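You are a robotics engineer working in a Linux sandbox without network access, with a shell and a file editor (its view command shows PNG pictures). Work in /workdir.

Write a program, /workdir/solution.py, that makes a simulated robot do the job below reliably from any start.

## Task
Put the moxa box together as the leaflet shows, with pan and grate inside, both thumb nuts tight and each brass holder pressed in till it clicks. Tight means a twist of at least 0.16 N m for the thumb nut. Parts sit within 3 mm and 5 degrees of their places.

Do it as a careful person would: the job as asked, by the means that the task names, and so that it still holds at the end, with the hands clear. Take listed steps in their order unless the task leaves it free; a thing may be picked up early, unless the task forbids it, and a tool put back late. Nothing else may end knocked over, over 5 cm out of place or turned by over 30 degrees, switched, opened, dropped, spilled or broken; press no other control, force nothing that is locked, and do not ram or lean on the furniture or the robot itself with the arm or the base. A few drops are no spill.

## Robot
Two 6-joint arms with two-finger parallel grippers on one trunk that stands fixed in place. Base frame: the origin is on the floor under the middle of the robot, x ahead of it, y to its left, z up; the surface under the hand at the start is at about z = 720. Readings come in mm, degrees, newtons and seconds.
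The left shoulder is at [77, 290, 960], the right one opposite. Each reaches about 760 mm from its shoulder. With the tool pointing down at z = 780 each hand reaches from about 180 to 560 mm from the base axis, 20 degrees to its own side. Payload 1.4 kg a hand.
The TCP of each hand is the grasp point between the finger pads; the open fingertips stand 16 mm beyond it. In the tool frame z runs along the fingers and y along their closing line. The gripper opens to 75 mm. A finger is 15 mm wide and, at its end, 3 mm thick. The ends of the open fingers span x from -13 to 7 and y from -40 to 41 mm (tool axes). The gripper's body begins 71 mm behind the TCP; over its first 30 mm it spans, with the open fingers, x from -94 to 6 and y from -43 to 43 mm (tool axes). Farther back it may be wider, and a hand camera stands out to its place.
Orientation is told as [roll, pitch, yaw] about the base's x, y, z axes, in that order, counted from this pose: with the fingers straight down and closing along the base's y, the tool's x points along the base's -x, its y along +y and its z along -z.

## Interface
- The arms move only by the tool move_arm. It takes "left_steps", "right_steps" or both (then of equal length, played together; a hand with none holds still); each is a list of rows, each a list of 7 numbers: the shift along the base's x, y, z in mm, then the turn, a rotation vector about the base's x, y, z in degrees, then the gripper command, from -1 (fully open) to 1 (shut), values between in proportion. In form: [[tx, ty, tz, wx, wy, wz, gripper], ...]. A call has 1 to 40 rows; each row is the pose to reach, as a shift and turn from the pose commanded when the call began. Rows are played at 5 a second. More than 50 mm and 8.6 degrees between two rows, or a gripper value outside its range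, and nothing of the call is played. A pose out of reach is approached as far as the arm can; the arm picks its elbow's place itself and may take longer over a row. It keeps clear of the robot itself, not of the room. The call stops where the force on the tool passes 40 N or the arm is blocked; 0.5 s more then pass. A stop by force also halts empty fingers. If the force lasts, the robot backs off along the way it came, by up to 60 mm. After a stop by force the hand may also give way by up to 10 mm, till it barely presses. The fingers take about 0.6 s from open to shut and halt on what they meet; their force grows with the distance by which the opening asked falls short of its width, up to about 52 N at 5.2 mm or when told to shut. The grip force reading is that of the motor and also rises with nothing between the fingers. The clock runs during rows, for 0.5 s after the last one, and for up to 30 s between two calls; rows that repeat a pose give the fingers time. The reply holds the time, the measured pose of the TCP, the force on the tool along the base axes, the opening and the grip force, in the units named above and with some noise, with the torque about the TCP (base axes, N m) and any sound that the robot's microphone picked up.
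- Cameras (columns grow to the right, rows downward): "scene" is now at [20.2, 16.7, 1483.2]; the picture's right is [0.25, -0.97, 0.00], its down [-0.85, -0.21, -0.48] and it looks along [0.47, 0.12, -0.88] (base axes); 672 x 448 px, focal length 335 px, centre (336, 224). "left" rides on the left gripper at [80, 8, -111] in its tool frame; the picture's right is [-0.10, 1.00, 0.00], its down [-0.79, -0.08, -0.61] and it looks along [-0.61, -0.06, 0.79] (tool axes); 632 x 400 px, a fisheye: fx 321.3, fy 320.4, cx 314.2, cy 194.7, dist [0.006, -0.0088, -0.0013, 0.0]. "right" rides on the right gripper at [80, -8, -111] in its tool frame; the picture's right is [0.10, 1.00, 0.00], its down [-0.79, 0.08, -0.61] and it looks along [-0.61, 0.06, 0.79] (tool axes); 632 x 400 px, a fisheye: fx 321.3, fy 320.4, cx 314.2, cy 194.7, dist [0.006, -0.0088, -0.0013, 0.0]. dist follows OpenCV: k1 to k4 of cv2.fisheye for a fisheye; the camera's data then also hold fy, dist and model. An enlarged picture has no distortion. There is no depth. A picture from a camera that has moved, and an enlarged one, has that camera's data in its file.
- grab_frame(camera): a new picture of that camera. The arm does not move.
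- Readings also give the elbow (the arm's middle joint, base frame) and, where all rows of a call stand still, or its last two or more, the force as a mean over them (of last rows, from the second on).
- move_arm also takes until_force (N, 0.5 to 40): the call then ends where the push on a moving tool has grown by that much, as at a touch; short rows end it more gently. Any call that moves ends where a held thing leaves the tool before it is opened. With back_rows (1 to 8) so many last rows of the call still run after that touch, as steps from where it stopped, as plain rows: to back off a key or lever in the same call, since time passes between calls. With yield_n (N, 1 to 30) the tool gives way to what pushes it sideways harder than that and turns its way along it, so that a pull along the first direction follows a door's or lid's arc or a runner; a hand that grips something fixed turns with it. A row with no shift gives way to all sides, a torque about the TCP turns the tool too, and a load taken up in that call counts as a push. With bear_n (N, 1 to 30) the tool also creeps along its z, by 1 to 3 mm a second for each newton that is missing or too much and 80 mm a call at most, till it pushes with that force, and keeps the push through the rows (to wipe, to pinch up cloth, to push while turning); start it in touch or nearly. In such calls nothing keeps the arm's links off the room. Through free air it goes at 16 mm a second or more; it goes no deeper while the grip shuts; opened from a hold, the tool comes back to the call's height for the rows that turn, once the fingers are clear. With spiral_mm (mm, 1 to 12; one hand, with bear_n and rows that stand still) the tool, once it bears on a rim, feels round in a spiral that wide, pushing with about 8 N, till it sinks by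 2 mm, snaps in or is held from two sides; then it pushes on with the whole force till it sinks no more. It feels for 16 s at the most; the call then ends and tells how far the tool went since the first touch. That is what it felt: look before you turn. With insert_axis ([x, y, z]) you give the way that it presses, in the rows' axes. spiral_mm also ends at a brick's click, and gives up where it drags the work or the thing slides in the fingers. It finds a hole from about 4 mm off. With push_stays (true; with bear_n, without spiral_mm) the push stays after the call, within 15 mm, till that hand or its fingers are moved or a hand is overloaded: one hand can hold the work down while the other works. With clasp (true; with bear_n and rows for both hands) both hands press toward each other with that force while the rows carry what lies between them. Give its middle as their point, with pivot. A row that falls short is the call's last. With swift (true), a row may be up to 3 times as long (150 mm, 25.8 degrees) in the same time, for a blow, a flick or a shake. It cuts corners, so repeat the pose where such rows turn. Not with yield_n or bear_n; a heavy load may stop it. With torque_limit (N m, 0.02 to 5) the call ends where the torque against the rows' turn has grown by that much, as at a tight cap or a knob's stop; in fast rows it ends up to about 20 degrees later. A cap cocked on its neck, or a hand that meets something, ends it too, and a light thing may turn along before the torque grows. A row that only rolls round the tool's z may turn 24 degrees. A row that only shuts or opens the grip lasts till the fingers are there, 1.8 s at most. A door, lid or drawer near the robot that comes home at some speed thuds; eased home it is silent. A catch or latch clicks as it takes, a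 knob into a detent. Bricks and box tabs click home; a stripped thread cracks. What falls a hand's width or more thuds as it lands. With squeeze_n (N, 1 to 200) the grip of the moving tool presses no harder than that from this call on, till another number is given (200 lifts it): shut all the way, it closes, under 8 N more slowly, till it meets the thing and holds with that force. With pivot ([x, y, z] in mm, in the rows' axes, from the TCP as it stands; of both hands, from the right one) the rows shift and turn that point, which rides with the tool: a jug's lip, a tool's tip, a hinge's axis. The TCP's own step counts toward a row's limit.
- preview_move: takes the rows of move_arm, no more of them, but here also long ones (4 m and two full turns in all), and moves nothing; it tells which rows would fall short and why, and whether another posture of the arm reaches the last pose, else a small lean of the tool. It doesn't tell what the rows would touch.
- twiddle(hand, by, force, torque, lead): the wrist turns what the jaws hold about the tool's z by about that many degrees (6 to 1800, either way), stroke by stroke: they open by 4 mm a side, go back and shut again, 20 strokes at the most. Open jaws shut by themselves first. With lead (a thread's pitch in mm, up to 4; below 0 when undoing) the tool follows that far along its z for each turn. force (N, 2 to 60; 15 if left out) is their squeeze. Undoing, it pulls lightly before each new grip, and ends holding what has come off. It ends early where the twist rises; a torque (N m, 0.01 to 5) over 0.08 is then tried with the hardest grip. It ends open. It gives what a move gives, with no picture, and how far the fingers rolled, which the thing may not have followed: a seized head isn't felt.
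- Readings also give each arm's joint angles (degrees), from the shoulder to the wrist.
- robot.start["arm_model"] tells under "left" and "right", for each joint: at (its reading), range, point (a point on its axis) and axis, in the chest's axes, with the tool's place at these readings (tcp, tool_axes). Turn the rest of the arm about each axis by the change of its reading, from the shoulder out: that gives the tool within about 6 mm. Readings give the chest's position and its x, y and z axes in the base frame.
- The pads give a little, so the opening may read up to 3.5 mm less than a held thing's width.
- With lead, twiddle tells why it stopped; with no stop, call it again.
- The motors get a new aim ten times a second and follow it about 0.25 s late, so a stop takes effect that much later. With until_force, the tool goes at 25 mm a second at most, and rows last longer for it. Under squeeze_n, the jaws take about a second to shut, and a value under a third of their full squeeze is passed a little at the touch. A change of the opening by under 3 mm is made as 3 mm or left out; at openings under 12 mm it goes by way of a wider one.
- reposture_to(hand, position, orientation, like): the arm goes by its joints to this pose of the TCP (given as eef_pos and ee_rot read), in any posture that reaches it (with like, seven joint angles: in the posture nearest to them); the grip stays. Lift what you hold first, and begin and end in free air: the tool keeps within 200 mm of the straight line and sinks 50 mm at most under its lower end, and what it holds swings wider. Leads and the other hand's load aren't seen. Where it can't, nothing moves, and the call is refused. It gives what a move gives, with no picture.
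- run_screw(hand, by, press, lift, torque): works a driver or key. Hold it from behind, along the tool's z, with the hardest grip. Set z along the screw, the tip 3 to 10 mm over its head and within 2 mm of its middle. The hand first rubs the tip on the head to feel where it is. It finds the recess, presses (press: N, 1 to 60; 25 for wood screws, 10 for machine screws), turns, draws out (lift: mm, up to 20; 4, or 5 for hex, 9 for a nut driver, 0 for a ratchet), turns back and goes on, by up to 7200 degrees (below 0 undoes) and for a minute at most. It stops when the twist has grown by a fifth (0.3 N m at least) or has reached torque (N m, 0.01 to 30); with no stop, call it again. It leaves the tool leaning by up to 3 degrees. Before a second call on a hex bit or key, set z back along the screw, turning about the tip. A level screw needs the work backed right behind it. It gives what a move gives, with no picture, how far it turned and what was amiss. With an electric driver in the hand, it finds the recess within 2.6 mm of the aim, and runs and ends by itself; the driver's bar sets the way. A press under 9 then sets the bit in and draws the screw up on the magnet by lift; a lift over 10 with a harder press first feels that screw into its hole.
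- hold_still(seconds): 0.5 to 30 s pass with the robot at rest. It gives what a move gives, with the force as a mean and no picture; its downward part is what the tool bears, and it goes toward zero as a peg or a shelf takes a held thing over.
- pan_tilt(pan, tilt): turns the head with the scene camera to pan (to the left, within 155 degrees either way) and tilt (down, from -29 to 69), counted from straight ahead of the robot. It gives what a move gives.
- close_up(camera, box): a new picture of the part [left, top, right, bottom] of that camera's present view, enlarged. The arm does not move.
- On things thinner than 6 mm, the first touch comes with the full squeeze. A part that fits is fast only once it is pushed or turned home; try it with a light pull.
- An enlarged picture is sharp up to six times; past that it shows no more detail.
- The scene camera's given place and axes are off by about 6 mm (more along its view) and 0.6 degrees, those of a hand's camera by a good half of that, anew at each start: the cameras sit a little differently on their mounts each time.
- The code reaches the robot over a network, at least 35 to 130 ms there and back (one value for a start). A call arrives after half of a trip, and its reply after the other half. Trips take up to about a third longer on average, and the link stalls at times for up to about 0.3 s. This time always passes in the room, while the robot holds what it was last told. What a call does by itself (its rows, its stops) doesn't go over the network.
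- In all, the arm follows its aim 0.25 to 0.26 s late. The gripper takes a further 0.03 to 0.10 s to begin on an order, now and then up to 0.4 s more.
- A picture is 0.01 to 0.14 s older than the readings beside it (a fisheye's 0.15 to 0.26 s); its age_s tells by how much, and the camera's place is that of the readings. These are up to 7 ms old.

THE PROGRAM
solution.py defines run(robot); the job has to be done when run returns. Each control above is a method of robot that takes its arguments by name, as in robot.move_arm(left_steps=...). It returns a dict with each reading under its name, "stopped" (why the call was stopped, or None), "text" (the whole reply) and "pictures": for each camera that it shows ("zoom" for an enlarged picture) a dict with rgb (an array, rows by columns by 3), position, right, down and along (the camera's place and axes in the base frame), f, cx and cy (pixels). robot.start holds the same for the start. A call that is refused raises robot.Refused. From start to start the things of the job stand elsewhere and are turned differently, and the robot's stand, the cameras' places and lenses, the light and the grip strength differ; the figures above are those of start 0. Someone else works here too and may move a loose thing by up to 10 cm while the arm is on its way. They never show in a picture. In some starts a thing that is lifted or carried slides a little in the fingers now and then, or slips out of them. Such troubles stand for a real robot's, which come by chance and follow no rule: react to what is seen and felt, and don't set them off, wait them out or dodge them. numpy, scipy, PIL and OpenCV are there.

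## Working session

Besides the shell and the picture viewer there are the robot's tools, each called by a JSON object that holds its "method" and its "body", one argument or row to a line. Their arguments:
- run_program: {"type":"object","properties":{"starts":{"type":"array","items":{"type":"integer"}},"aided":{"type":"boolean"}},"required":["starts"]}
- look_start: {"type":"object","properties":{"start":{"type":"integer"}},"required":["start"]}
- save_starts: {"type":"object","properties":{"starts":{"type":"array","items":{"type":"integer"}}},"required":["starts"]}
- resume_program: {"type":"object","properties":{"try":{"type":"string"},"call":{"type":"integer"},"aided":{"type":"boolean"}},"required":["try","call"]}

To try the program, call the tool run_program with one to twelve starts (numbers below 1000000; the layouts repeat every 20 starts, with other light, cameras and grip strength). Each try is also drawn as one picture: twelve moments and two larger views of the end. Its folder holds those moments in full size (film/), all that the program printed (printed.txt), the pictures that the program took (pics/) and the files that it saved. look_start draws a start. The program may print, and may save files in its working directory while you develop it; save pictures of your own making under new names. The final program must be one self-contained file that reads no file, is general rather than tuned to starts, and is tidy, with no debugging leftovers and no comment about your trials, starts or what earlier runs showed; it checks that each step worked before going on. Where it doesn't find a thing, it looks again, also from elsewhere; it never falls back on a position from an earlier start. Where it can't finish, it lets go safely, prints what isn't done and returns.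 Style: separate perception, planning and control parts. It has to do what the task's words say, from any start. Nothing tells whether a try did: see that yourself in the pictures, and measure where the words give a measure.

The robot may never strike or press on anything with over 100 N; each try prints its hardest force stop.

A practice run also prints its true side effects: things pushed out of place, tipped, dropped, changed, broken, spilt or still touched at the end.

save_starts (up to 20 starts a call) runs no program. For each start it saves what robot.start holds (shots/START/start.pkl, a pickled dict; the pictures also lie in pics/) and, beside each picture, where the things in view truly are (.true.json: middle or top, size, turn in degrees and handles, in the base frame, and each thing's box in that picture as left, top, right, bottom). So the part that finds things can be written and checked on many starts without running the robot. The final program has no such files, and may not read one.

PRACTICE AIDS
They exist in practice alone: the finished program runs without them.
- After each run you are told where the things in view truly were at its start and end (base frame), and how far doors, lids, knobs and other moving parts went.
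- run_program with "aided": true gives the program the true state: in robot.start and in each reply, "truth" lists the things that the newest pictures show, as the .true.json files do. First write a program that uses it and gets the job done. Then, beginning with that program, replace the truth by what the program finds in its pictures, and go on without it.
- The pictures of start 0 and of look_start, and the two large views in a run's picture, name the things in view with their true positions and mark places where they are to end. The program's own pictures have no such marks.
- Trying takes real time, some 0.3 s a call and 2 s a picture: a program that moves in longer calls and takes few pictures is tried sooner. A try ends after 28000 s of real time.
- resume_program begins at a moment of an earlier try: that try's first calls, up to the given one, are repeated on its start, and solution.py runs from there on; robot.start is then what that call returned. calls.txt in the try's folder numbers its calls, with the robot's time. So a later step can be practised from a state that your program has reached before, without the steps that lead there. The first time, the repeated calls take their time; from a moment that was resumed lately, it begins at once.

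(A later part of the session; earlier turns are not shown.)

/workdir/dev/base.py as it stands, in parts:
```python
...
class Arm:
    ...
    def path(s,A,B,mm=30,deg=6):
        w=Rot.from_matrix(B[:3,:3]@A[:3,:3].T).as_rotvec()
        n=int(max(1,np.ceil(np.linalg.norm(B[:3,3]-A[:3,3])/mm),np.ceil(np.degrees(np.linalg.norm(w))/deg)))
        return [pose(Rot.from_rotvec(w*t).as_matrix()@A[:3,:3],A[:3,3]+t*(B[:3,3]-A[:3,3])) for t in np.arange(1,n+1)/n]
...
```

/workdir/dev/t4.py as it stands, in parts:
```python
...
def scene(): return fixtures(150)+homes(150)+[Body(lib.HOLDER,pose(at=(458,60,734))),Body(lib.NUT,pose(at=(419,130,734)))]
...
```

```bash
cd /workdir && cat src/00_head.py src/10_geometry.py src/20_kit.py src/30_fit.py
```

```text
"""Puts the moxa box together: pan, grate, lid, two thumb nuts, four brass holders, four sticks.

Lengths are in mm, forces in N and angles in radians, unless a name or comment says degrees.
The parts of this file, in order: geometry, the kit, perception, planning, control, the job.
"""
import itertools
from dataclasses import dataclass, field

import cv2
import numpy as np
from scipy.spatial.transform import Rotation


# ======================================================================================
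# Geometry
# ======================================================================================

rad, deg, norm, inv = np.radians, np.degrees, np.linalg.norm, np.linalg.inv
UP = np.array([0.0, 0.0, 1.0])


def unit(v):
    return v / np.maximum(norm(v, axis=-1, keepdims=True), 1e-9)


def rot_x(a):
    c, s = np.cos(a), np.sin(a)
    return np.array([[1, 0, 0], [0, c, -s], [0, s, c]])


def rot_y(a):
    c, s = np.cos(a), np.sin(a)
    return np.array([[c, 0, s], [0, 1, 0], [-s, 0, c]])


def rot_z(a):
    c, s = np.cos(a), np.sin(a)
    return np.array([[c, -s, 0], [s, c, 0], [0, 0, 1]])


def rot_of(vector):
    return cv2.Rodrigues(np.asarray(vector, float))[0]


def rot_vector(R):
    return Rotation.from_matrix(R).as_rotvec()


def rot_between(a, b):
    """The smallest rotation that takes the direction a to the direction b."""
    axis = np.cross(a, b)
    return rot_of(unit(axis) * np.arctan2(norm(axis), a @ b))


def angle_between(a, b):
    return np.arctan2(norm(np.cross(a, b)), a @ b)


def wrap(angle, period=2 * np.pi):
    return (angle + period / 2) % period - period / 2


def pose(R=None, at=(0, 0, 0)):
    T = np.eye(4)
    if R is not None:
        T[:3, :3] = R
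    T[:3, 3] = at
    return T


def apply(T, points):
    return np.asarray(points, float) @ T[:3, :3].T + T[:3, 3]


def shifted(T, by):
    return pose(T[:3, :3], T[:3, 3] + by)


def turned(T, R, about):
    """The pose T turned by R about a point."""
    return pose(R @ T[:3, :3], about + R @ (T[:3, 3] - about))


def moved(T, step, about):
    """The pose T after a step: a shift, and a rotation vector about a point."""
    return shifted(turned(T, rot_of(step[3:]), about), step[:3])


def step_between(A, B, about):
    """The step about a point that takes the pose A to the pose B."""
    D = B @ inv(A)
    return np.r_[apply(D, about) - about, rot_vector(D[:3, :3])]


def between(A, B, t):
    return moved(A, t * step_between(A, B, A[:3, 3]), A[:3, 3])


def heading(v):
    return np.arctan2(v[1], v[0])


class Rect:
    """A rectangular outline in a plane."""

    def __init__(self, size_x, size_y, x=0.0, y=0.0):
        self.half = np.array([size_x, size_y]) / 2
        self.centre = np.array([x, y], float)
        self.reach = norm(self.half)

    def distance(self, xy):
        d = np.abs(xy - self.centre) - self.half
        return norm(np.maximum(d, 0), axis=-1) + np.minimum(d.max(-1), 0)

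    def normal(self, xy):
        p = xy - self.centre
        return np.sign(p) * np.eye(2)[(np.abs(p) - self.half).argmax(-1)]

    def span(self, origin, rays):
        """Where rays enter and leave the outline."""
        a = (self.centre - self.half - origin) / rays
        b = (self.centre + self.half - origin) / rays
        return np.minimum(a, b).max(-1), np.maximum(a, b).min(-1)

    def uprights(self, eye):
        """Where a solid with this outline shows upright edges."""
        return self.centre + self.half * np.array([[1, 1], [-1, 1], [-1, -1], [1, -1]])

    def rim(self, spacing):
        """Points along the outline, and its direction at each."""
        corners = self.uprights(None)
        points, along = [], []
        for a, b in zip(corners, np.roll(corners, -1, 0)):
            t = spread(norm(b - a), spacing)[:, None]
            points.append(a + t * (b - a))
            along.append(np.tile(unit(b - a), (len(t), 1)))
        return np.vstack(points), np.vstack(along)


class Disc:
    """A round outline in a plane."""

    def __init__(self, diameter, x=0.0, y=0.0):
        self.reach = diameter / 2
        self.centre = np.array([x, y], float)

    def distance(self, xy):
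        return norm(xy - self.centre, axis=-1) - self.reach

    def normal(self, xy):
        return unit(xy - self.centre)

    def span(self, origin, rays):
        p = origin - self.centre
        a, b = (rays * rays).sum(-1), rays @ p
        square = b * b - a * (p @ p - self.reach ** 2)
        root = np.sqrt(np.maximum(square, 0))
        return np.where(square > 0, (-b - root) / a, np.inf), np.where(square > 0, (-b + root) / a, -np.inf)

    def uprights(self, eye):
        to_eye = eye - self.centre
        if norm(to_eye) <= self.reach:
            return np.zeros((0, 2))
        a = heading(to_eye) + np.array([-1, 1]) * np.arccos(self.reach / norm(to_eye))
        return self.centre + self.reach * np.c_[np.cos(a), np.sin(a)]

    def rim(self, spacing):
        a = 2 * np.pi * spread(2 * np.pi * self.reach, spacing, least=10)
        return self.centre + self.reach * np.c_[np.cos(a), np.sin(a)], np.c_[-np.sin(a), np.cos(a)]


def spread(length, spacing, least=1):
    """Fractions that lie evenly along a length."""
    n = max(least, int(length / spacing))
    return (np.arange(n) + 0.5) / n


@dataclass(eq=False)
class Prism:
    """An outline drawn up from low to high, with holes right through it."""
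    outline: object
    low: float
    high: float
    colour: tuple
    holes: tuple = ()
    sharp: bool = True          # whether its edges are exact enough to measure by

    def distance(self, points):
        side = self.outline.distance(points[..., :2])
        for hole in self.holes:
            side = np.maximum(side, -hole.distance(points[..., :2]))
        end = np.maximum(self.low - points[..., 2], points[..., 2] - self.high)
        return np.hypot(np.maximum(side, 0), np.maximum(end, 0)) + np.minimum(np.maximum(side, end), 0)

    def hit(self, origin, rays):
        """How far each ray goes till it meets the solid, and the surface's normal there."""
        a, b = (self.low - origin[2]) / rays[:, 2], (self.high - origin[2]) / rays[:, 2]
        enter, leave = self.outline.span(origin[:2], rays[:, :2])
        near, far = np.maximum(np.minimum(a, b), enter), np.minimum(np.maximum(a, b), leave)
        met = np.flatnonzero((near < far) & (near > 0))
        depth, normals = np.full(len(rays), np.inf), np.zeros((len(rays), 3))
        if len(met):
            rays, near, far, side = rays[met], near[met], far[met], near[met] == enter[met]
            facing = np.outer(-np.sign(rays[:, 2]) * ~side, UP)
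            facing[side, :2] = self.outline.normal(origin[:2] + near[side, None] * rays[side, :2])
            for hole in self.holes:
                enter, leave = hole.span(origin[:2], rays[:, :2])
                inside = (enter <= near) & (near <= leave)
                near = np.where(inside, leave, near)
                facing[inside, :2] = -hole.normal(origin[:2] + near[inside, None] * rays[inside, :2])
                facing[inside, 2] = 0
            depth[met], normals[met] = np.where(near < far, near, np.inf), facing
        return depth, normals

    def edges(self, eye, spacing):
        """Points on all edges that may show from the eye, and the edge's direction at each."""
        points, along = [], []
        for outline in (self.outline, *self.holes):
            xy, direction = outline.rim(spacing)
            for z in (self.low, self.high):
                points.append(np.c_[xy, np.full(len(xy), z)])
                along.append(np.c_[direction, np.zeros(len(xy))])
            z = self.low + (self.high - self.low) * spread(self.high - self.low, spacing)
            for corner in outline.uprights(eye[:2]):
                points.append(np.c_[np.tile(corner, (len(z), 1)), z])
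                along.append(np.tile(UP, (len(z), 1)))
        return np.vstack(points), np.vstack(along)


class Shape:
    """A rigid thing made of prisms; its z is up and its origin under its middle."""

    def __init__(self, name, prisms):
        self.name, self.prisms = name, prisms
        low, self.height = min(p.low for p in prisms), max(p.high for p in prisms)
        self.middle = UP * (low + self.height) / 2
        self.radius = max(norm(p.outline.centre) + p.outline.reach for p in prisms)
        self.reach = np.hypot(self.radius, (self.height - low) / 2)
        self.round = all(isinstance(p.outline, Disc) for p in prisms)

    def skin(self, spacing):
        """Points on the outer edges and sides."""
        rings = []
        for p in self.prisms:
            xy = p.outline.rim(spacing)[0]
            for z in np.linspace(p.low, p.high, 2 + int((p.high - p.low) / spacing / 1.5)):
                rings.append(np.c_[xy, np.full(len(xy), z)])
        return np.vstack(rings)


@dataclass(eq=False)
class Body:
    """A shape at a pose."""
    shape: Shape
    pose: np.ndarray

    @property
    def middle(self):
        return apply(self.pose, self.shape.middle)

    @property
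    def axis(self):
        return self.pose[:3, 2]

    def at(self, T):
        return Body(self.shape, T)

    def distance(self, points):
        local = (points - self.pose[:3, 3]) @ self.pose[:3, :3]
        return np.min([p.distance(local) for p in self.shape.prisms], axis=0)


def cast(bodies, eye, rays):
    """What unit rays from the eye meet: depth, shaded colour and the body's index (-1: nothing)."""
    depth, colour, index = np.full(len(rays), np.inf), np.zeros((len(rays), 3)), np.full(len(rays), -1)
    for i, body in enumerate(bodies):
        to_middle = body.middle - eye
        near = np.flatnonzero(to_middle @ to_middle - (rays @ to_middle) ** 2 < body.shape.reach ** 2)
        if not len(near):
            continue
        R = body.pose[:3, :3]
        origin, local = (eye - body.pose[:3, 3]) @ R, rays[near] @ R + 1e-12
        for prism in body.shape.prisms:
            t, normals = prism.hit(origin, local)
            first = t < depth[near]
            k = near[first]
            depth[k], index[k] = t[first], i
            colour[k] = np.outer(0.62 + 0.38 * np.maximum(normals[first] @ R[2], -0.5), prism.colour)
    return depth, colour, index


# ======================================================================================
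# The kit
# ======================================================================================

WOOD, BEECH, WALNUT = (240, 190, 108), (232, 186, 132), (115, 68, 48)
GREEN, WHITE, PAPER, BAND, HERB = (148, 163, 135), (232, 227, 216), (270, 264, 240), (60, 125, 75), (160, 148, 95)
STEEL, BLACK, BRASS = (205, 201, 192), (52, 50, 50), (200, 146, 30)

D = dict(bh=60, l1=8, l2=28, ix=108, iy=136, mx=92, my=120, lx=76, ly=104, sy=79, sd=6, sh=82,
         lt=8, hx=32, hy=42, hd=26, shd=8, kd=22, ch=10, cw=10, cg=0.5, cly=144, clx=88, rd=38, rh=18, ri=22,
         pt=1.5, prh=4, prw=4, pk=16, gt=4, gk=16, h1=18, hn=25.5, hb=22, nd=24)


def make(D):
    globals().update(make_shapes(**D))


def make_shapes(bh, l1, l2, ix, iy, mx, my, lx, ly, sy, sd, sh, lt, hx, hy, hd, shd, kd, ch, cw, cg, cly, clx, rd, rh, ri,
                pt, prh, prw, pk, gt, gk, h1, hn, hb, nd):
    TABLE = Shape("table", [Prism(Rect(700, 1300), -30, 0, WHITE, sharp=False)])
    BOARD = Shape("board", [Prism(Rect(320, 860), 0, 14, GREEN)])
    BOX = Shape("box", [Prism(Rect(128, 180), 0, l1, WOOD, (Rect(lx, ly),)),
                        Prism(Rect(128, 180), l1, l2, WOOD, (Rect(mx, my),)),
                        Prism(Rect(128, 180), l2, bh, WOOD, (Rect(ix, iy),)),
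                        *[Prism(Disc(sd, 0, s * sy), bh, sh, STEEL) for s in (-1, 1)]])
    CLEATS = Shape("cleats", [*[Prism(Rect(cw, cly, s * (64 + cg + cw / 2), 0), 0, ch, BEECH) for s in (-1, 1)],
                              *[Prism(Rect(clx, cw, 0, s * (90 + cg + cw / 2)), 0, ch, BEECH) for s in (-1, 1)]])
    STAND = Shape("stand", [Prism(Disc(rd), 0, rh, BEECH, (Disc(ri),))])
    LID = Shape("lid", [Prism(Rect(128, 180), 0, lt, WOOD, (*[Disc(hd, a * hx, b * hy) for a in (-1, 1) for b in (-1, 1)],
                                                           *[Disc(shd, 0, s * sy) for s in (-1, 1)])),
                        Prism(Disc(kd), lt, 36, WALNUT)])
    PAN = Shape("pan", [Prism(Rect(90, 118), 0, pt, STEEL), Prism(Rect(90, 118), pt, prh, STEEL, (Rect(90 - 2 * prw, 118 - 2 * prw),)),
                        Prism(Disc(pk), pt, 18, STEEL)])
    GRATE = Shape("grate", [Prism(Rect(106, 134), 0, gt, BLACK), Prism(Disc(gk), gt, 18, BLACK)])
    NUT = Shape("thumb nut", [Prism(Disc(nd), 0, 18, BLACK)])
    HOLDER = Shape("brass holder", [Prism(Disc(hn), 0, h1, BRASS, (Disc(hb),)), Prism(Disc(31), h1, 32, BRASS, (Disc(hb),))])
    STICK = Shape("moxa stick", [Prism(Disc(18), 0, 90, PAPER)])
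    return {k: v for k, v in locals().items() if k.isupper()}


make(D)

# ======================================================================================
# Perception: pictures, and fitting solids to their edges
# ======================================================================================

TONES = np.array([[0.2, 1.2, 0.0], [0.2, -1.2, 0.8], [0.2, 0.0, -0.8]], np.float32)   # brightness, two hues


class View:
    """A picture with its lens, and the pose (right, down, along) that its camera is taken to have."""

    def __init__(self, picture):
        self.rgb = np.asarray(picture["rgb"], np.float32)
        self.size = np.array(self.rgb.shape[1::-1])
        self.focal = np.array([picture["f"], picture.get("fy", picture["f"])], float)
        self.centre = np.array([picture["cx"], picture["cy"]]) - 0.5
        self.fisheye = picture.get("model") == "fisheye"
        self.bend = np.r_[1.0, picture["dist"]][::-1] if self.fisheye else None
        axes = np.c_[picture["right"], picture["down"], picture["along"]]
        self.given = pose(Rotation.from_matrix(axes).as_matrix(), picture["position"])
        self.pose = self.given
        self.hidden = np.zeros(self.rgb.shape[:2], np.uint8)
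        self.tones = cv2.GaussianBlur(self.rgb @ TONES, (0, 0), 0.7)

    @property
    def eye(self):
        return self.pose[:3, 3]

    def project(self, points):
        p = (np.asarray(points, float) - self.eye) @ self.pose[:3, :3]
        if not self.fisheye:
            return self.centre + self.focal * p[..., :2] / np.maximum(p[..., 2:], 1.0)
        off_axis = np.arctan2(norm(p[..., :2], axis=-1, keepdims=True), p[..., 2:]).clip(0, 1.5)
        return self.centre + self.focal * unit(p[..., :2]) * off_axis * np.polyval(self.bend, off_axis ** 2)

    def rays(self, pixels):
        p = (np.asarray(pixels, float) - self.centre) / self.focal
        if not self.fisheye:
            return unit(np.concatenate([p, np.ones_like(p[..., :1])], -1)) @ self.pose[:3, :3].T
        bent = off_axis = norm(p, axis=-1, keepdims=True)
        for _ in range(3):
            off_axis = bent / np.polyval(self.bend, off_axis ** 2)
        return np.concatenate([unit(p) * np.sin(off_axis), np.cos(off_axis)], -1) @ self.pose[:3, :3].T

    def on_level(self, pixels, z):
        """Where the rays of these pixels meet a level plane."""
        rays = self.rays(pixels)
        return self.eye + rays * (z - self.eye[2]) / np.minimum(rays[..., 2:], -1e-3)

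    def scale(self, point):
        """Pixels to a millimetre at a point."""
        return self.focal[0] / norm(point - self.eye)

    def shows(self, pixels, border=3):
        inside = np.all((pixels >= border) & (pixels < self.size - 1 - border), axis=-1)
        column, row = np.moveaxis(np.clip(np.rint(pixels), 0, self.size - 1).astype(int), -1, 0)
        return inside & (self.hidden[row, column] == 0)

    def hide(self, points):
        """Marks the outline round these points as covered by the robot."""
        pixels = self.project(points).clip(-5000, 5000).astype(np.int32)
        cv2.fillConvexPoly(self.hidden, cv2.convexHull(pixels), 1)

    def sample(self, image, pixels):
        flat = pixels.astype(np.float32).reshape(len(pixels), -1, 2)
        values = cv2.remap(image, flat, None, cv2.INTER_LINEAR, borderMode=cv2.BORDER_REPLICATE)
        return values.reshape(*pixels.shape[:-1], *image.shape[2:])


class Edges:
    """The edges that some bodies should show in a view, and what the picture has near each of them."""

    def __init__(self, view, bodies, others, search, spacing=7.0):
        self.view = view
        points, along, owner = [np.zeros((0, 3))], [np.zeros((0, 3))], [np.zeros(0, int)]
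        for i, body in enumerate(bodies):
            eye = apply(inv(body.pose), view.eye)
            step = min(spacing / view.scale(body.middle), body.shape.reach / 6)
            for prism in body.shape.prisms:
                if prism.sharp:
                    p, d = prism.edges(eye, step)
                    points.append(apply(body.pose, p))
                    along.append(d @ body.pose[:3, :3].T)
                    owner.append(np.full(len(p), i))
        points, along, owner = np.vstack(points), np.vstack(along), np.concatenate(owner)
        pixels = view.project(points)
        along = unit(view.project(points + 0.1 * along) - pixels)
        across = along[:, ::-1] * [1, -1]
        keep = np.flatnonzero(view.shows(pixels + 2 * across) & view.shows(pixels - 2 * across))
        everything = [*bodies, *others]
        depth = cast(everything, view.eye, unit(points[keep] - view.eye))[0]
        keep = keep[depth > norm(points[keep] - view.eye, axis=1) - 0.7]
        sides = [cast(everything, view.eye, view.rays(pixels[keep] + s * across[keep])) for s in (-1.3, 1.3)]
        contrast = (sides[1][1] - sides[0][1]) @ TONES
        clear = (norm(contrast, axis=1) > 9) & (sides[0][2] >= 0) & (sides[1][2] >= 0)
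        keep = keep[clear]
        self.points, self.pixels, self.across, self.owner = points[keep], pixels[keep], across[keep], owner[keep]
        self.offsets = self.strengths = np.zeros((0, 1))
        if len(keep):
            self.find(along[keep], contrast[clear], search)

    def __len__(self):
        return len(self.points)

    def find(self, along, contrast, search):
        """Notes, across each edge, the few steps in the picture that are most like the one expected."""
        s = np.arange(-search - 1.5, search + 1.6, 0.5)
        line = self.pixels[:, None] + s[:, None] * self.across[:, None]
        tones = sum(self.view.sample(self.view.tones, line + t * along[:, None]) for t in (-1.2, 0, 1.2)) / 3
        steps, s = tones[:, 4:] - tones[:, :-4], s[2:-2]
        size = norm(steps, axis=2)
        likeness = np.einsum("nsk,nk->ns", steps, unit(contrast)) / np.maximum(size, 1e-6)
        before, here, after = size[:, :-2], size[:, 1:-1], size[:, 2:]
        peak = (here >= before) & (here > after) & self.view.shows(line[:, 3:-3], 2)
        wanted = np.clip(0.3 * norm(contrast, axis=1, keepdims=True), 7, 20)
        strength = peak * np.clip((here - 2) / wanted, 0, 1) ** 2 * np.clip((likeness[:, 1:-1] - 0.2) / 0.5, 0, 1)
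        place = s[1:-1] + 0.25 * (after - before) / np.maximum(2 * here - before - after, 1e-6)
        best = np.argsort(-strength * (1 + here / 100), axis=1)[:, :4]
        self.offsets = np.take_along_axis(place, best, 1).clip(-99, 99)
        self.strengths = np.take_along_axis(strength, best, 1)

    def slopes(self, about):
        """How each edge moves across itself, in pixels, with a step of its body about a point."""
        by_shift = np.stack([((self.view.project(self.points + 0.1 * e) - self.pixels) * self.across).sum(1) * 10
                             for e in np.eye(3)], 1)
        return np.c_[by_shift, np.cross(self.points - about, by_shift)]

    def pull(self, moves, blur):
        """For edges moved by so much: how far off the picture's steps lie, and how much each counts."""
        gaps = self.offsets - moves[:, None]
        weights = self.strengths * np.exp(-0.5 * (gaps / blur) ** 2)
        total = weights.sum(1)
        return (weights * gaps).sum(1) / np.maximum(total, 1e-9), total / (total + 0.15)

    def match(self, blur=1.0):
        """For each edge, from 0 to 1, how well the picture bears it out."""
        return (self.strengths * np.exp(-0.5 * (self.offsets / blur) ** 2)).max(1, initial=0)


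def spreads(shift, turn):
    """The covariance of a step with these spreads, in mm and degrees, along the base's axes."""
    return np.diag(np.r_[np.ones(3) * shift, np.ones(3) * rad(turn)] ** 2)


def solve_step(edge_sets, about, doubt, so_far, blur):
    """The step that brings edges onto their pictures, and the information that the pictures hold on it."""
    edge_sets = [e for e in edge_sets if len(e)]
    slopes = [e.slopes(about) for e in edge_sets]
    step, prior = np.zeros(6), inv(doubt)
    for width in np.geomspace(blur, max(0.9, blur / 5), 10):
        information, gradient = np.zeros((6, 6)), np.zeros(6)
        for edges, J in zip(edge_sets, slopes):
            gaps, weights = edges.pull(J @ step, width)
            weights = weights / (0.35 * width) ** 2 / (1 + weights.sum() / 40)
            information += J.T @ (J * weights[:, None])
            gradient += J.T @ (weights * gaps)
        step += np.linalg.solve(information + prior, gradient - prior @ (step + so_far))
    return step, information


@dataclass
class Fit:
    pose: np.ndarray
    information: np.ndarray     # on a step about the point that the fit turned round
    match: float                # the share of the expected edges that the pictures show
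    count: int


def mean_match(edge_sets, blur):
    matches = np.concatenate([e.match(blur) for e in edge_sets])
    return (matches.mean() if len(matches) else 0.0), len(matches)


def fit_body(views, body, others, doubt, search):
    """Fits a body's pose to views; doubt is the covariance of its pose, search how far to look in mm."""
    T, about = body.pose, body.middle
    scale = max(view.scale(about) for view in views)
    for reach in (search * scale, search * scale / 2.5, 3.0):
        reach = max(reach, 3.0)
        edge_sets = [Edges(view, [body.at(T)], others, reach) for view in views]
        step, information = solve_step(edge_sets, about, doubt, step_between(body.pose, T, about), reach / 2)
        T = moved(T, step, about)
    edge_sets = [Edges(view, [body.at(T)], others, 3.0) for view in views]
    return Fit(T, information, *mean_match(edge_sets, max(1.0, 0.4 * scale)))


def fit_camera(views, landmarks, others, doubt, about, search):
    """Fits the common pose of views to landmarks; search is how far to look, in radians."""
    first = views[0].pose
    for reach in (search, search / 2.5, 0.0):
        pixels = [max(reach * view.focal[0], 3.0) for view in views]
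        edge_sets = [Edges(view, landmarks, others, p, 9.0) for view, p in zip(views, pixels)]
        so_far = step_between(views[0].pose, first, about)
        step, information = solve_step(edge_sets, about, doubt, so_far, max(pixels) / 2)
        for view in views:
            view.pose = inv(moved(np.eye(4), step, about)) @ view.pose
    edge_sets = [Edges(view, landmarks, others, 3.0, 9.0) for view in views]
    return Fit(views[0].pose, information, *mean_match(edge_sets, 1.0))
```

```bash
cd /workdir && cat dev/base.py dev/util.py tools/build.py tools/mont.py dev/t8.py
```

```text
import numpy as np, pickle
from scipy.spatial.transform import Rotation as Rot
def rx(a): c,s=np.cos(a),np.sin(a); return np.array([[1,0,0],[0,c,-s],[0,s,c]])
def ry(a): c,s=np.cos(a),np.sin(a); return np.array([[c,0,s],[0,1,0],[-s,0,c]])
def rz(a): c,s=np.cos(a),np.sin(a); return np.array([[c,-s,0],[s,c,0],[0,0,1]])
DOWN=np.diag([-1.,1,-1]); R0=np.array([[0,0,1.],[0,1,0],[-1,0,0]])
def pose(R,p): T=np.eye(4);T[:3,:3]=R;T[:3,3]=p;return T
def tool(p,yaw,tilt,roll=0): return pose(rz(np.radians(yaw))@ry(-np.radians(tilt))@rx(np.radians(roll))@DOWN,p)
def read(r,h): return pose(Rot.from_euler('xyz',r[h+'_ee_rot'],degrees=True).as_matrix()@DOWN,r[h+'_eef_pos'])
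BASE={'left':np.array([60,300,960.]),'right':np.array([60,-300,960.])}
def ik(h,T):
    R=T[:3,:3];P=T[:3,3]-R@[44,0,166.3]-BASE[h]
    a=np.arctan2(P[1],P[0]);z=rz(-a)@R[:,2]
    b=np.arcsin(z[1]);p=np.arctan2(-z[2],z[0])
    M=(rz(a)@ry(p)@rz(b)).T@R@R0.T;c=np.arctan2(M[2,1],M[1,1])
    u=np.hypot(P[0],P[1])-74*np.cos(p)-20;v=P[2]+74*np.sin(p)
    d=np.hypot(u,v);L1=264;L2=np.hypot(245,60)
    if d>L1+L2: return None,d
    bend=np.arccos((d*d-L1*L1-L2*L2)/(2*L1*L2))
    q2=np.pi/2-np.arctan2(v,u)-np.arctan2(L2*np.sin(bend),L1+L2*np.cos(bend))
    q3=bend+np.arctan2(60,245)
    q4=p-q2-q3+np.pi/2
    s=1 if h=='right' else -1
    return np.degrees([s*a,q2,q3,q4,np.pi/2-s*b,s*c]),d
class Arm:
    def __init__(s,robot,h):
        s.robot=robot;s.h=h;s.cmd=read(robot.start,h);s.g=-1;s.last=robot.start
    def rows(s,Ts,gs=None):
        out=[]
        for i,T in enumerate(Ts):
            out.append([*map(float,T[:3,3]-s.cmd[:3,3]),*map(float,Rot.from_matrix(T[:3,:3]@s.cmd[:3,:3].T).as_rotvec(degrees=True)),float(s.g if gs is None else gs[i])])
        return out
    def path(s,A,B,mm=30,deg=6):
        w=Rot.from_matrix(B[:3,:3]@A[:3,:3].T).as_rotvec()
        n=int(max(1,np.ceil(np.linalg.norm(B[:3,3]-A[:3,3])/mm),np.ceil(np.degrees(np.linalg.norm(w))/deg)))
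        return [pose(Rot.from_rotvec(w*t).as_matrix()@A[:3,:3],A[:3,3]+t*(B[:3,3]-A[:3,3])) for t in np.arange(1,n+1)/n]
    def play(s,Ts,gs=None,**k):
        for i in range(0,len(Ts),40):
            r=s.robot.move_arm(**{s.h+'_steps':s.rows(Ts[i:i+40],None if gs is None else gs[i:i+40])},**k)
            s.cmd=Ts[i:i+40][-1];s.last=r
            if r['stopped']: print('STOP',r['stopped']);s.cmd=read(r,s.h);break
        if gs is not None: s.g=gs[-1]
        return r
    def go(s,T,mm=30,deg=6,hold=0,**k): return s.play(s.path(s.cmd,T,mm,deg)+[T]*hold,**k)
    def err(s):
        T=read(s.last,s.h)
        return np.round(T[:3,3]-s.cmd[:3,3],1),np.round(Rot.from_matrix(T[:3,:3]@s.cmd[:3,:3].T).as_rotvec(degrees=True),1)
def proj(p,P):
    d=np.array(P)-p['position']
    x,y,z=d@p['right'],d@p['down'],d@p['along']
    if 'dist' in p:
        r=np.hypot(x,y);t=np.arctan2(r,z);k=p['dist'];td=t*(1+k[0]*t**2+k[1]*t**4+k[2]*t**6)
        return p['cx']+p['f']*td*x/r,p['cy']+p['fy']*td*y/r
    return p['cx']+p['f']*x/z,p['cy']+p['f']*y/z
def chain(h,q):
    q=np.radians(q);s=1 if h=='right' else -1
    R1=rz(s*q[0]);p1=BASE[h];p2=p1+R1@[20,0,0];R2=R1@ry(q[1]);p3=p2+R2@[0,0,264];R3=R2@ry(q[2]-np.pi/2);p4=p3+R3@[245,0,60]
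    R4=R3@ry(q[3]);p5=p4+R4@[74,0,0];R5=R4@rz(-s*(q[4]-np.pi/2));R6=R5@rx(s*q[5]);tcp=p5+R6@[166.3,0,-44]
    pts=np.array([p1,p2,p3,p4,p5,p5]);ax=np.array([s*R1[:,2],R1[:,1],R1[:,1],R1[:,1],-s*R4[:,2],s*R5[:,0]])
    return pose(R6@R0,tcp),np.r_[np.cross(ax,tcp-pts).T,ax.T]
import sys,json,pickle,time; sys.path.insert(0,'/workdir/dev')
import lib
from lib import *
np.set_printoptions(precision=2,suppress=True,linewidth=170)
def draw(view,bodies,others=(),k=2,crop=None,name=None,spacing=5):
    e=Edges(view,bodies,list(others),3,spacing)
    im=cv2.resize(view.rgb.clip(0,255).astype(np.uint8)[:,:,::-1],None,fx=k,fy=k,interpolation=cv2.INTER_CUBIC)
    cs,_=cv2.findContours(cv2.resize(view.hidden,None,fx=k,fy=k,interpolation=cv2.INTER_NEAREST),cv2.RETR_LIST,cv2.CHAIN_APPROX_NONE)
    cv2.drawContours(im,cs,-1,(255,0,255),1)
    for p,m in zip(e.pixels,e.match()):
        cv2.circle(im,tuple(np.rint(((p+.5)*k-.5)*16).astype(int)),16,(255,60,0) if m>0.4 else (0,0,255),-1,cv2.LINE_AA,4)
    if crop is not None: im=im[int(crop[1]*k):int(crop[3]*k),int(crop[0]*k):int(crop[2]*k)]
    if name: cv2.imwrite(name,im)
    return im
def tile(ims,cols,name):
    h=max(i.shape[0] for i in ims);w=max(i.shape[1] for i in ims)
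    M=np.zeros((h*((len(ims)+cols-1)//cols),w*cols,3),np.uint8)
    for k,i in enumerate(ims): M[k//cols*h:k//cols*h+i.shape[0],k%cols*w:k%cols*w+i.shape[1]]=i
    cv2.imwrite(name,M)
def loadpic(path):
    d=json.load(open(path.replace('.png','.json')));d['rgb']=cv2.imread(path)[:,:,::-1];return d
def fixtures(y0):
    return [Body(lib.BOARD,pose(at=(488,y0,720))),Body(lib.BOX,pose(at=(568,y0,734))),Body(lib.CLEATS,pose(at=(568,y0,734)))]+[Body(lib.STAND,pose(at=(478,y0-205-63*i,734))) for i in range(4)]
def homes(y0):
    return [Body(lib.LID,pose(at=(543,y0+250,734))),Body(lib.PAN,pose(at=(388,y0+190,734))),Body(lib.GRATE,pose(at=(393,y0+350,734)))]+[Body(lib.STICK,pose(at=(478,y0-205-63*i,734))) for i in range(4)]
def table(y0=0): return Body(lib.TABLE,pose(at=(550,100,720)))
FING=np.array([(x,t,z) for x,ts,z in [(9,(-2,5),18),(-7,(-2,5),18),(9,(-2,24),-48),(9,(-2,25),-71),(-88,(-2,22),-46),(-88,(-2,22),-71)] for t in ts],float)
def hidehand(v,T,w):
    for s in (-1,1): v.hide(apply(T,(FING+[0,w/2,0])*[1,s,1]))
    v.hide(apply(T,[(x,y,z) for x in (-94,8) for y in (-52,0,52) for z in (-56,-101)]))
    if v.fisheye:
        yy,xx=np.mgrid[:400,:632];v.hidden[np.hypot(xx-314,yy-195)>335]=1
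import glob,sys
out=sys.argv[1] if len(sys.argv)>1 else '/workdir/dev/lib.py'
open(out,'w').write(''.join(open(f).read() for f in sorted(glob.glob('/workdir/src/*.py'))).rstrip()+'\n')
import sys
from PIL import Image, ImageDraw
def mont(out, files, cols=2, scale=1.0):
    ims=[Image.open(f).convert('RGB') for f in files]
    w=int(max(i.width for i in ims)*scale); h=int(max(i.height for i in ims)*scale)
    rows=(len(ims)+cols-1)//cols
    M=Image.new('RGB',(w*cols,h*rows))
    for k,(i,f) in enumerate(zip(ims,files)):
        i=i.resize((int(i.width*scale),int(i.height*scale)),Image.LANCZOS)
        ImageDraw.Draw(i).text((2,2),f.split('/')[-1],fill=(255,0,0))
        M.paste(i,((k%cols)*w,(k//cols)*h))
    M.save(out)
if __name__=='__main__':
    mont(sys.argv[1],sys.argv[4:],int(sys.argv[2]),float(sys.argv[3]))
from util import *
import base
out=[o for o in pickle.load(open('dev/obs.pkl','rb')) if o[0]=='left']
def chain(h,q):
    q=rad(q);s=1 if h=='right' else -1
    R1=rot_z(s*q[0]);p1=base.BASE[h];p2=p1+R1@[20,0,0];R2=R1@rot_y(q[1]);p3=p2+R2@[0,0,264];R3=R2@rot_y(q[2]-np.pi/2);p4=p3+R3@[245,0,60]
    R4=R3@rot_y(q[3]);p5=p4+R4@[74,0,0];R5=R4@rot_z(-s*(q[4]-np.pi/2));R6=R5@rot_x(s*q[5]);tcp=p5+R6@[166.3,0,-44]
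    return np.array([p1,p2,p3,p4,p5,p5]),np.array([R1[:,2],R1[:,1],R1[:,1],R1[:,1],R4[:,2],R5[:,0]]),tcp,R6
def feats(h,T,qprev,use):
    q=base.ik(h,T)[0];pts,ax,tcp,R6=chain(h,q)
    J=np.r_[np.cross(ax,tcp-pts).T,ax.T]
    coms=[(pts[1]+pts[2])/2,(pts[2]+pts[3])/2,(pts[3]+pts[4])/2,pts[4],pts[4]+R6@[70,0,0]];ms=[1.3,1.0,.4,.4,.8]
    tau=np.array([sum(m*9.8e-3*np.cross(c-pts[j],-UP)@ax[j] for k,(c,m) in enumerate(zip(coms,ms)) if k+1>=j) for j in range(6)])
    R=T[:3,:3];cam=T[:3,3]+R@[80,8,-111]
    F={'off':(J,rad(2)),'mt':(np.r_[R,np.zeros((3,3))],3),'mr':(np.r_[np.cross(R.T,tcp-cam).T,R],rad(.4)),
       'sag':((J*tau)[:,1:5],rad(.3)),'dir':(J*np.sign(q-qprev)*[-1,1,1,1,1,-1],rad(.3)),'gain':(J*rad(q-[10,30,100,30,90,0]),.01),'base':(np.eye(6)[:,:3],3.),
       'brot':(np.r_[np.cross(np.eye(3),tcp-pts[0]).T,np.eye(3)][:,:2],rad(.5)),
       'len':(np.r_[np.array([unit(pts[2]-pts[1]),unit(pts[3]-pts[2]),R[:,2],ax[1]]).T,np.zeros((3,4))],1.5),
       'twist':(np.array([np.r_[np.cross(a,tcp-p),a] for a,p in [(np.cross(ax[1],ax[0]),pts[1]),(unit(pts[2]-pts[1]),pts[2]),(unit(pts[3]-pts[2]),pts[3]),(np.cross(ax[3],ax[4]),pts[4]),(np.cross(ax[4],ax[5]),pts[4])]]).T,rad(.3)),
       'tsign':((J*np.tanh(tau/.02))[:,3:],rad(.3))}
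    return np.hstack([F[k][0]*F[k][1] for k in use]),q,[(k,F[k][0].shape[1],F[k][1]) for k in use],tau
B=['off','mt','mr','brot']
for use in (B,B+['base'],B+['len'],B+['twist'],B+['sag'],B+['dir'],B+['gain'],B+['base','sag'],B+['base','sag','dir'],B+['base','sag','dir','len','twist']):#['off','mt','mr','sag'],['off','mt','mr','dir'],['off','mt','mr','gain'],['off','mt','mr','base'],['off','mt','mr','sag','tsign'],['off','mt','mr','sag','dir'],['off','mt','mr','sag','dir','gain']):
    A=[];b=[];W=[];qp=np.array([29,13,92,75,90,29.])
    for h,T,G,P,I,r in out:
        F,qp,names,tau=feats(h,T,qp,use);A.append(F)
        G0=T@pose(np.array([[-.098,.995,0],[-.787,-.078,-.612],[-.609,-.06,.791]]).T,[81.4,7,-110.9])
        b.append(step_between(G,P,T[:3,3]));W.append(inv(inv(I)+spreads(.3,.08)))
    H=np.eye(A[0].shape[1])+sum(a.T@w@a for a,w in zip(A,W));x=np.linalg.solve(H,sum(a.T@w@y for a,w,y in zip(A,W,b)))
    res=np.array([y-a@x for a,y in zip(A,b)])*[1,1,1,57.3,57.3,57.3]
    print(use,res.std(0));i=0;s=''
    for k,n,sc in names: s+=f'  {k} {x[i:i+n]*sc*(1 if k in ("mt","base","len") else 57.3)}';i+=n
    print(s)
    if use==B+['base','sag']: keep=res
print(keep)
```

View /workdir/start0/pics/000_scene.png

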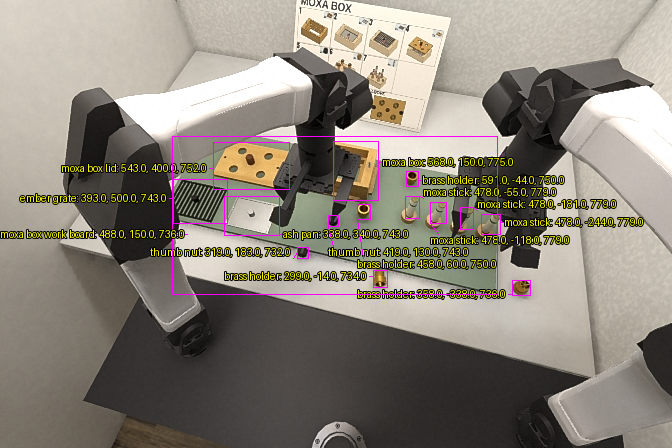

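```bash
cd /workdir && ls runs runs/003*/pics runs/004*/pics 2>/dev/null | head -70; ls v; python3 - <<'E'
import json,glob
for s in range(20):
    d=json.load(open(glob.glob(f'shots/{s}/pics/*scene.true.json')[0]))
    L=d if isinstance(d,list) else d.get('things',d)
    if s==0: print(json.dumps(L)[:900])
E
```

```text
runs:
002_start1
003_start0
004_start0
005_start0
006_start0
007_start1
007_start26
007_start5
008_start5
008_start7

runs/003_start0/pics:
000_left.json
000_left.png
000_right.json
000_right.png
000_scene.json
000_scene.png

runs/004_start0/pics:
000_left.json
000_left.png
000_right.json
000_right.png
000_scene.json
000_scene.png
003_scene.json
003_scene.png
004_zoom.json
004_zoom.png
005_zoom.json
005_zoom.png
006_zoom.json
006_zoom.png
007_zoom.json
007_zoom.png
008_zoom.json
008_zoom.png
009_zoom.json
009_zoom.png
010_zoom.json
010_zoom.png
011_zoom.json
011_zoom.png
012_zoom.json
012_zoom.png
013_zoom.json
013_zoom.png
014_zoom.json
014_zoom.png
a.png
b.png
c.png
z0.png
z1.png
z2.png
[{"name": "ash pan", "centre": [388.0, 340.0, 743.0], "size": [118.0, 90.0, 18.0], "yaw": -90.0, "tilt": 0, "foot_top_z": [734.0, 752.0], "box": [224, 196, 279, 235]}, {"name": "ember grate", "centre": [393.0, 500.0, 743.0], "size": [134.0, 106.0, 18.0], "yaw": -90.0, "tilt": 0, "foot_top_z": [734.0, 752.0], "box": [173, 179, 227, 223]}, {"name": "moxa box lid", "centre": [543.0, 400.0, 752.0], "size": [180.0, 128.0, 36.0], "yaw": -90.0, "tilt": 0, "foot_top_z": [734.0, 770.0], "box": [213, 142, 289, 189]}, {"name": "moxa stick", "centre": [478.0, -55.0, 779.0], "size": [18.0, 18.0, 90.0], "yaw": -90.0, "tilt": 0, "foot_top_z": [734.0, 824.0], "box": [405, 196, 419, 218]}, {"name": "moxa stick", "centre": [478.0, -118.0, 779.0], "size": [18.0, 18.0, 90.0], "yaw": -90.0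, "tilt": 0, "foot_top_z": [734.0, 824.0], "box": [430, 202, 446, 223]}, {"name": "moxa stick", "centre": [478.0, -181.0,
```

```bash
cd /workdir && python3 tools/mont.py v/m.png 4 0.6 runs/004_start0/pics/00[4-9]_zoom.png runs/004_start0/pics/01*_zoom.png; python3 - <<'E'
import json,glob
for s in range(20):
    L=json.load(open(glob.glob(f'shots/{s}/pics/*scene.true.json')[0]))
    o=[]
    for t in L:
        c=t['centre']
        if t['name']=='moxa box': o.insert(0,f"y0={c[1]:.0f}")
        if t['name'] in('thumb nut','brass holder') or (t['name']=='ash pan' and (t['yaw']!=-90 or t['tilt'])): o.append(f"{t['name'].split()[1][0].upper()}({c[0]:.0f},{c[1]:.0f},{c[2]:.0f}"+(f" t{t['tilt']}" if t['tilt'] else '')+")")
    print(s,' '.join(o))
E
```

```text
Traceback (most recent call last):
  File "<stdin>", line 6, in <module>
TypeError: string indices must be integers, not 'str'
```

View /workdir/v/m.png

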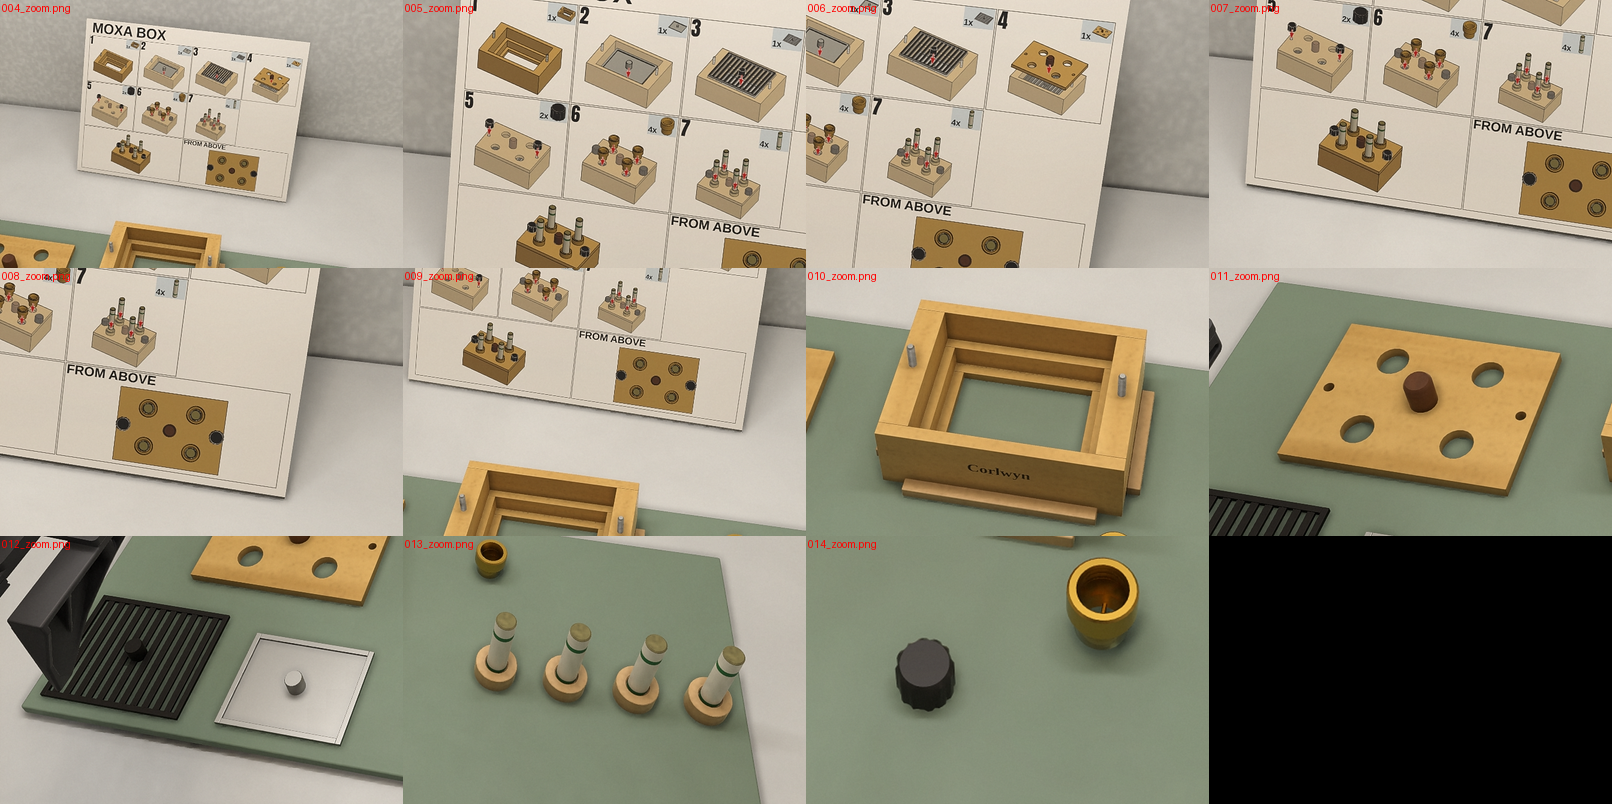

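```bash
cd /workdir && python3 - <<'E'
import json,glob
for s in range(20):
    L=json.load(open(glob.glob(f'shots/{s}/pics/*scene.true.json')[0]))
    if isinstance(L,dict): L=L['things']
    o=[]
    for t in L:
        c=t['centre']
        if t['name']=='moxa box': o.insert(0,f"y0={c[1]:.0f}")
        if t['name'] in('thumb nut','brass holder') or (t['name']=='ash pan' and (t['yaw']!=-90 or t['tilt'])): o.append(f"{t['name'].split()[1][0].upper()}({c[0]:.0f},{c[1]:.0f},{c[2]:.0f}"+(f" t{t['tilt']}" if t['tilt'] else '')+")")
    print(s,' '.join(o))
E
python3 - <<'E'
import pickle,numpy as np,cv2
L=pickle.load(open('/workdir/runs/006_start0/log.pkl','rb'))
print([(l[0],l[1]) for l in L])
import sys; sys.path.insert(0,'/workdir/dev')
from util import tile
ims=[]
for n,h,r,f,z in L:
    ims.append(cv2.resize(np.asarray(f['rgb'])[:,:,::-1],(474,300)))
    if z is not None: ims.append(cv2.resize(np.asarray(z['rgb'])[:,:,::-1],(300,300)))
rows=[np.hstack(ims[i:i+4]) for i in range(0,len(ims)-3,4)]
cv2.imwrite('/workdir/v/m.png',np.vstack(rows)); print(np.vstack(rows).shape)
E
```

```text
0 y0=150 N(419,130,743) N(319,183,732 t87) H(591,-44,750) H(458,60,750) H(299,-14,734 t81) H(358,-338,736 t180)
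1 y0=150 N(309,262,729) N(440,154,743) H(297,36,734 t81) H(575,27,750) H(575,-164,750) H(343,-309,734 t81)
2 y0=200 N(365,227,743) N(314,210,734 t40) H(333,46,750) H(473,39,750) H(308,128,736) H(301,-229,736)
3 y0=150 P(396,212,743) N(296,258,729) N(413,100,743) H(385,8,750) H(493,-14,750) H(364,98,750) H(330,-253,750)
4 y0=50 N(432,63,743) N(362,12,743) H(378,-279,750) H(261,-279,736 t180) H(534,-243,750) H(348,-375,750)
5 y0=150 N(358,112,743) N(307,172,729) H(534,-2,750) H(413,-185,750) H(292,-103,736) H(300,-281,736)
6 y0=150 N(361,232,743) N(363,153,743) H(347,25,750) H(330,-220,750) H(293,-156,736) H(333,-336,734 t81)
7 y0=150 N(434,231,743) N(442,137,743) H(316,12,736) H(598,-147,750) H(337,-56,750) H(415,-242,750)
8 N(438,244,743) N(374,197,743) H(334,88,750) H(553,17,750) H(403,-61,750) H(311,-284,736)
9 N(420,239,743) N(443,137,743) H(383,-15,750) H(455,67,750) H(341,-156,750) H(426,-271,750)
10 y0=150 N(295,138,729) N(341,194,743) H(547,-190,750) H(273,-140,736 t180) H(295,-4,736) H(336,-262,750)
11 y0=150 N(423,240,743) N(305,234,732 t90) H(428,-153,750) H(551,-50,750) H(458,34,750) H(335,-246,750)
12 y0=150 P(316,219,741 t10) N(416,107,743) N(346,108,743) H(293,-131,736) H(314,18,736) H(581,-164,750) H(291,-257,736)
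13 y0=150 P(290,111,737 t8) N(302,231,729) N(425,134,743) H(551,-145,750) H(457,65,750) H(305,-210,736) H(357,-310,734 t81)
14 P(310,265,740 t10) N(426,221,743) N(379,163,743) H(411,-138,750) H(417,52,750) H(382,-59,750) H(289,-190,736)
15 y0=150 N(431,185,743) N(331,204,743) H(344,62,750) H(530,-215,750) H(552,12,750) H(362,-253,750)
16 y0=200 N(385,210,743) N(290,246,729) H(567,-186,750) H(440,-81,750) H(532,18,750) H(346,-204,750)
17 y0=50 N(301,16,732 t87) N(314,105,729) H(288,-162,734 t81) H(391,-175,750) H(427,-67,750) H(336,-358,750)
18 y0=150 N(337,117,743) N(400,194,743) H(244,-72,734 t81) H(265,-238,736 t180) H(557,-140,750) H(349,-337,736 t180)
19 N(433,122,743) N(347,77,743) H(307,-91,736) H(393,-55,750) H(456,18,750) H(290,-311,736)
[('nutlying', 'left'), ('nutlying', 'left'), ('nutlying', 'left'), ('nut', 'left'), ('pan', 'left'), ('pan', 'left'), ('grate', 'left'), ('grate', 'left'), ('lid', 'left'), ('lid', 'left'), ('box', 'left'), ('box', 'left'), ('pan', 'scene'), ('grate', 'scene'), ('lid', 'scene'), ('box', 'scene'), ('nutlying', 'scene'), ('holderlying', 'scene'), ('holderdown', 'scene'), ('stick', 'scene'), ('holderdown', 'right'), ('holderdown', 'right'), ('holderlying', 'right'), ('holderlying', 'right'), ('holder', 'right'), ('stick', 'right'), ('stick', 'right'), ('grip', 'scene'), ('grip', 'scene'), ('grip', 'scene'), ('grip', 'scene')]
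(4500, 1548, 3)
```

View /workdir/v/m.png

```text
read_image /workdir/v/m.png failed: ret.returncode=1, ret.stderr=b'convert: the picture is 1548x4500 pixels; each side may be at most 4096\n'
```

```bash
cd /workdir && python3 - <<'E'
import pickle,numpy as np,cv2
L=pickle.load(open('/workdir/runs/006_start0/log.pkl','rb'))
ims=[]
for i in (0,3,4,8,10,20,22,24,25,26):
    n,h,r,f,z=L[i]
    ims.append(cv2.resize(np.asarray(f['rgb'])[:,:,::-1],(474,300)))
    ims.append(cv2.resize(np.asarray(z['rgb'])[:,:,::-1],(300,300)))
rows=[np.hstack(ims[i:i+4]) for i in range(0,len(ims)-3,4)]
cv2.imwrite('/workdir/v/m.png',np.vstack(rows)); print(np.vstack(rows).shape)
E
```

```text
(1500, 1548, 3)
```

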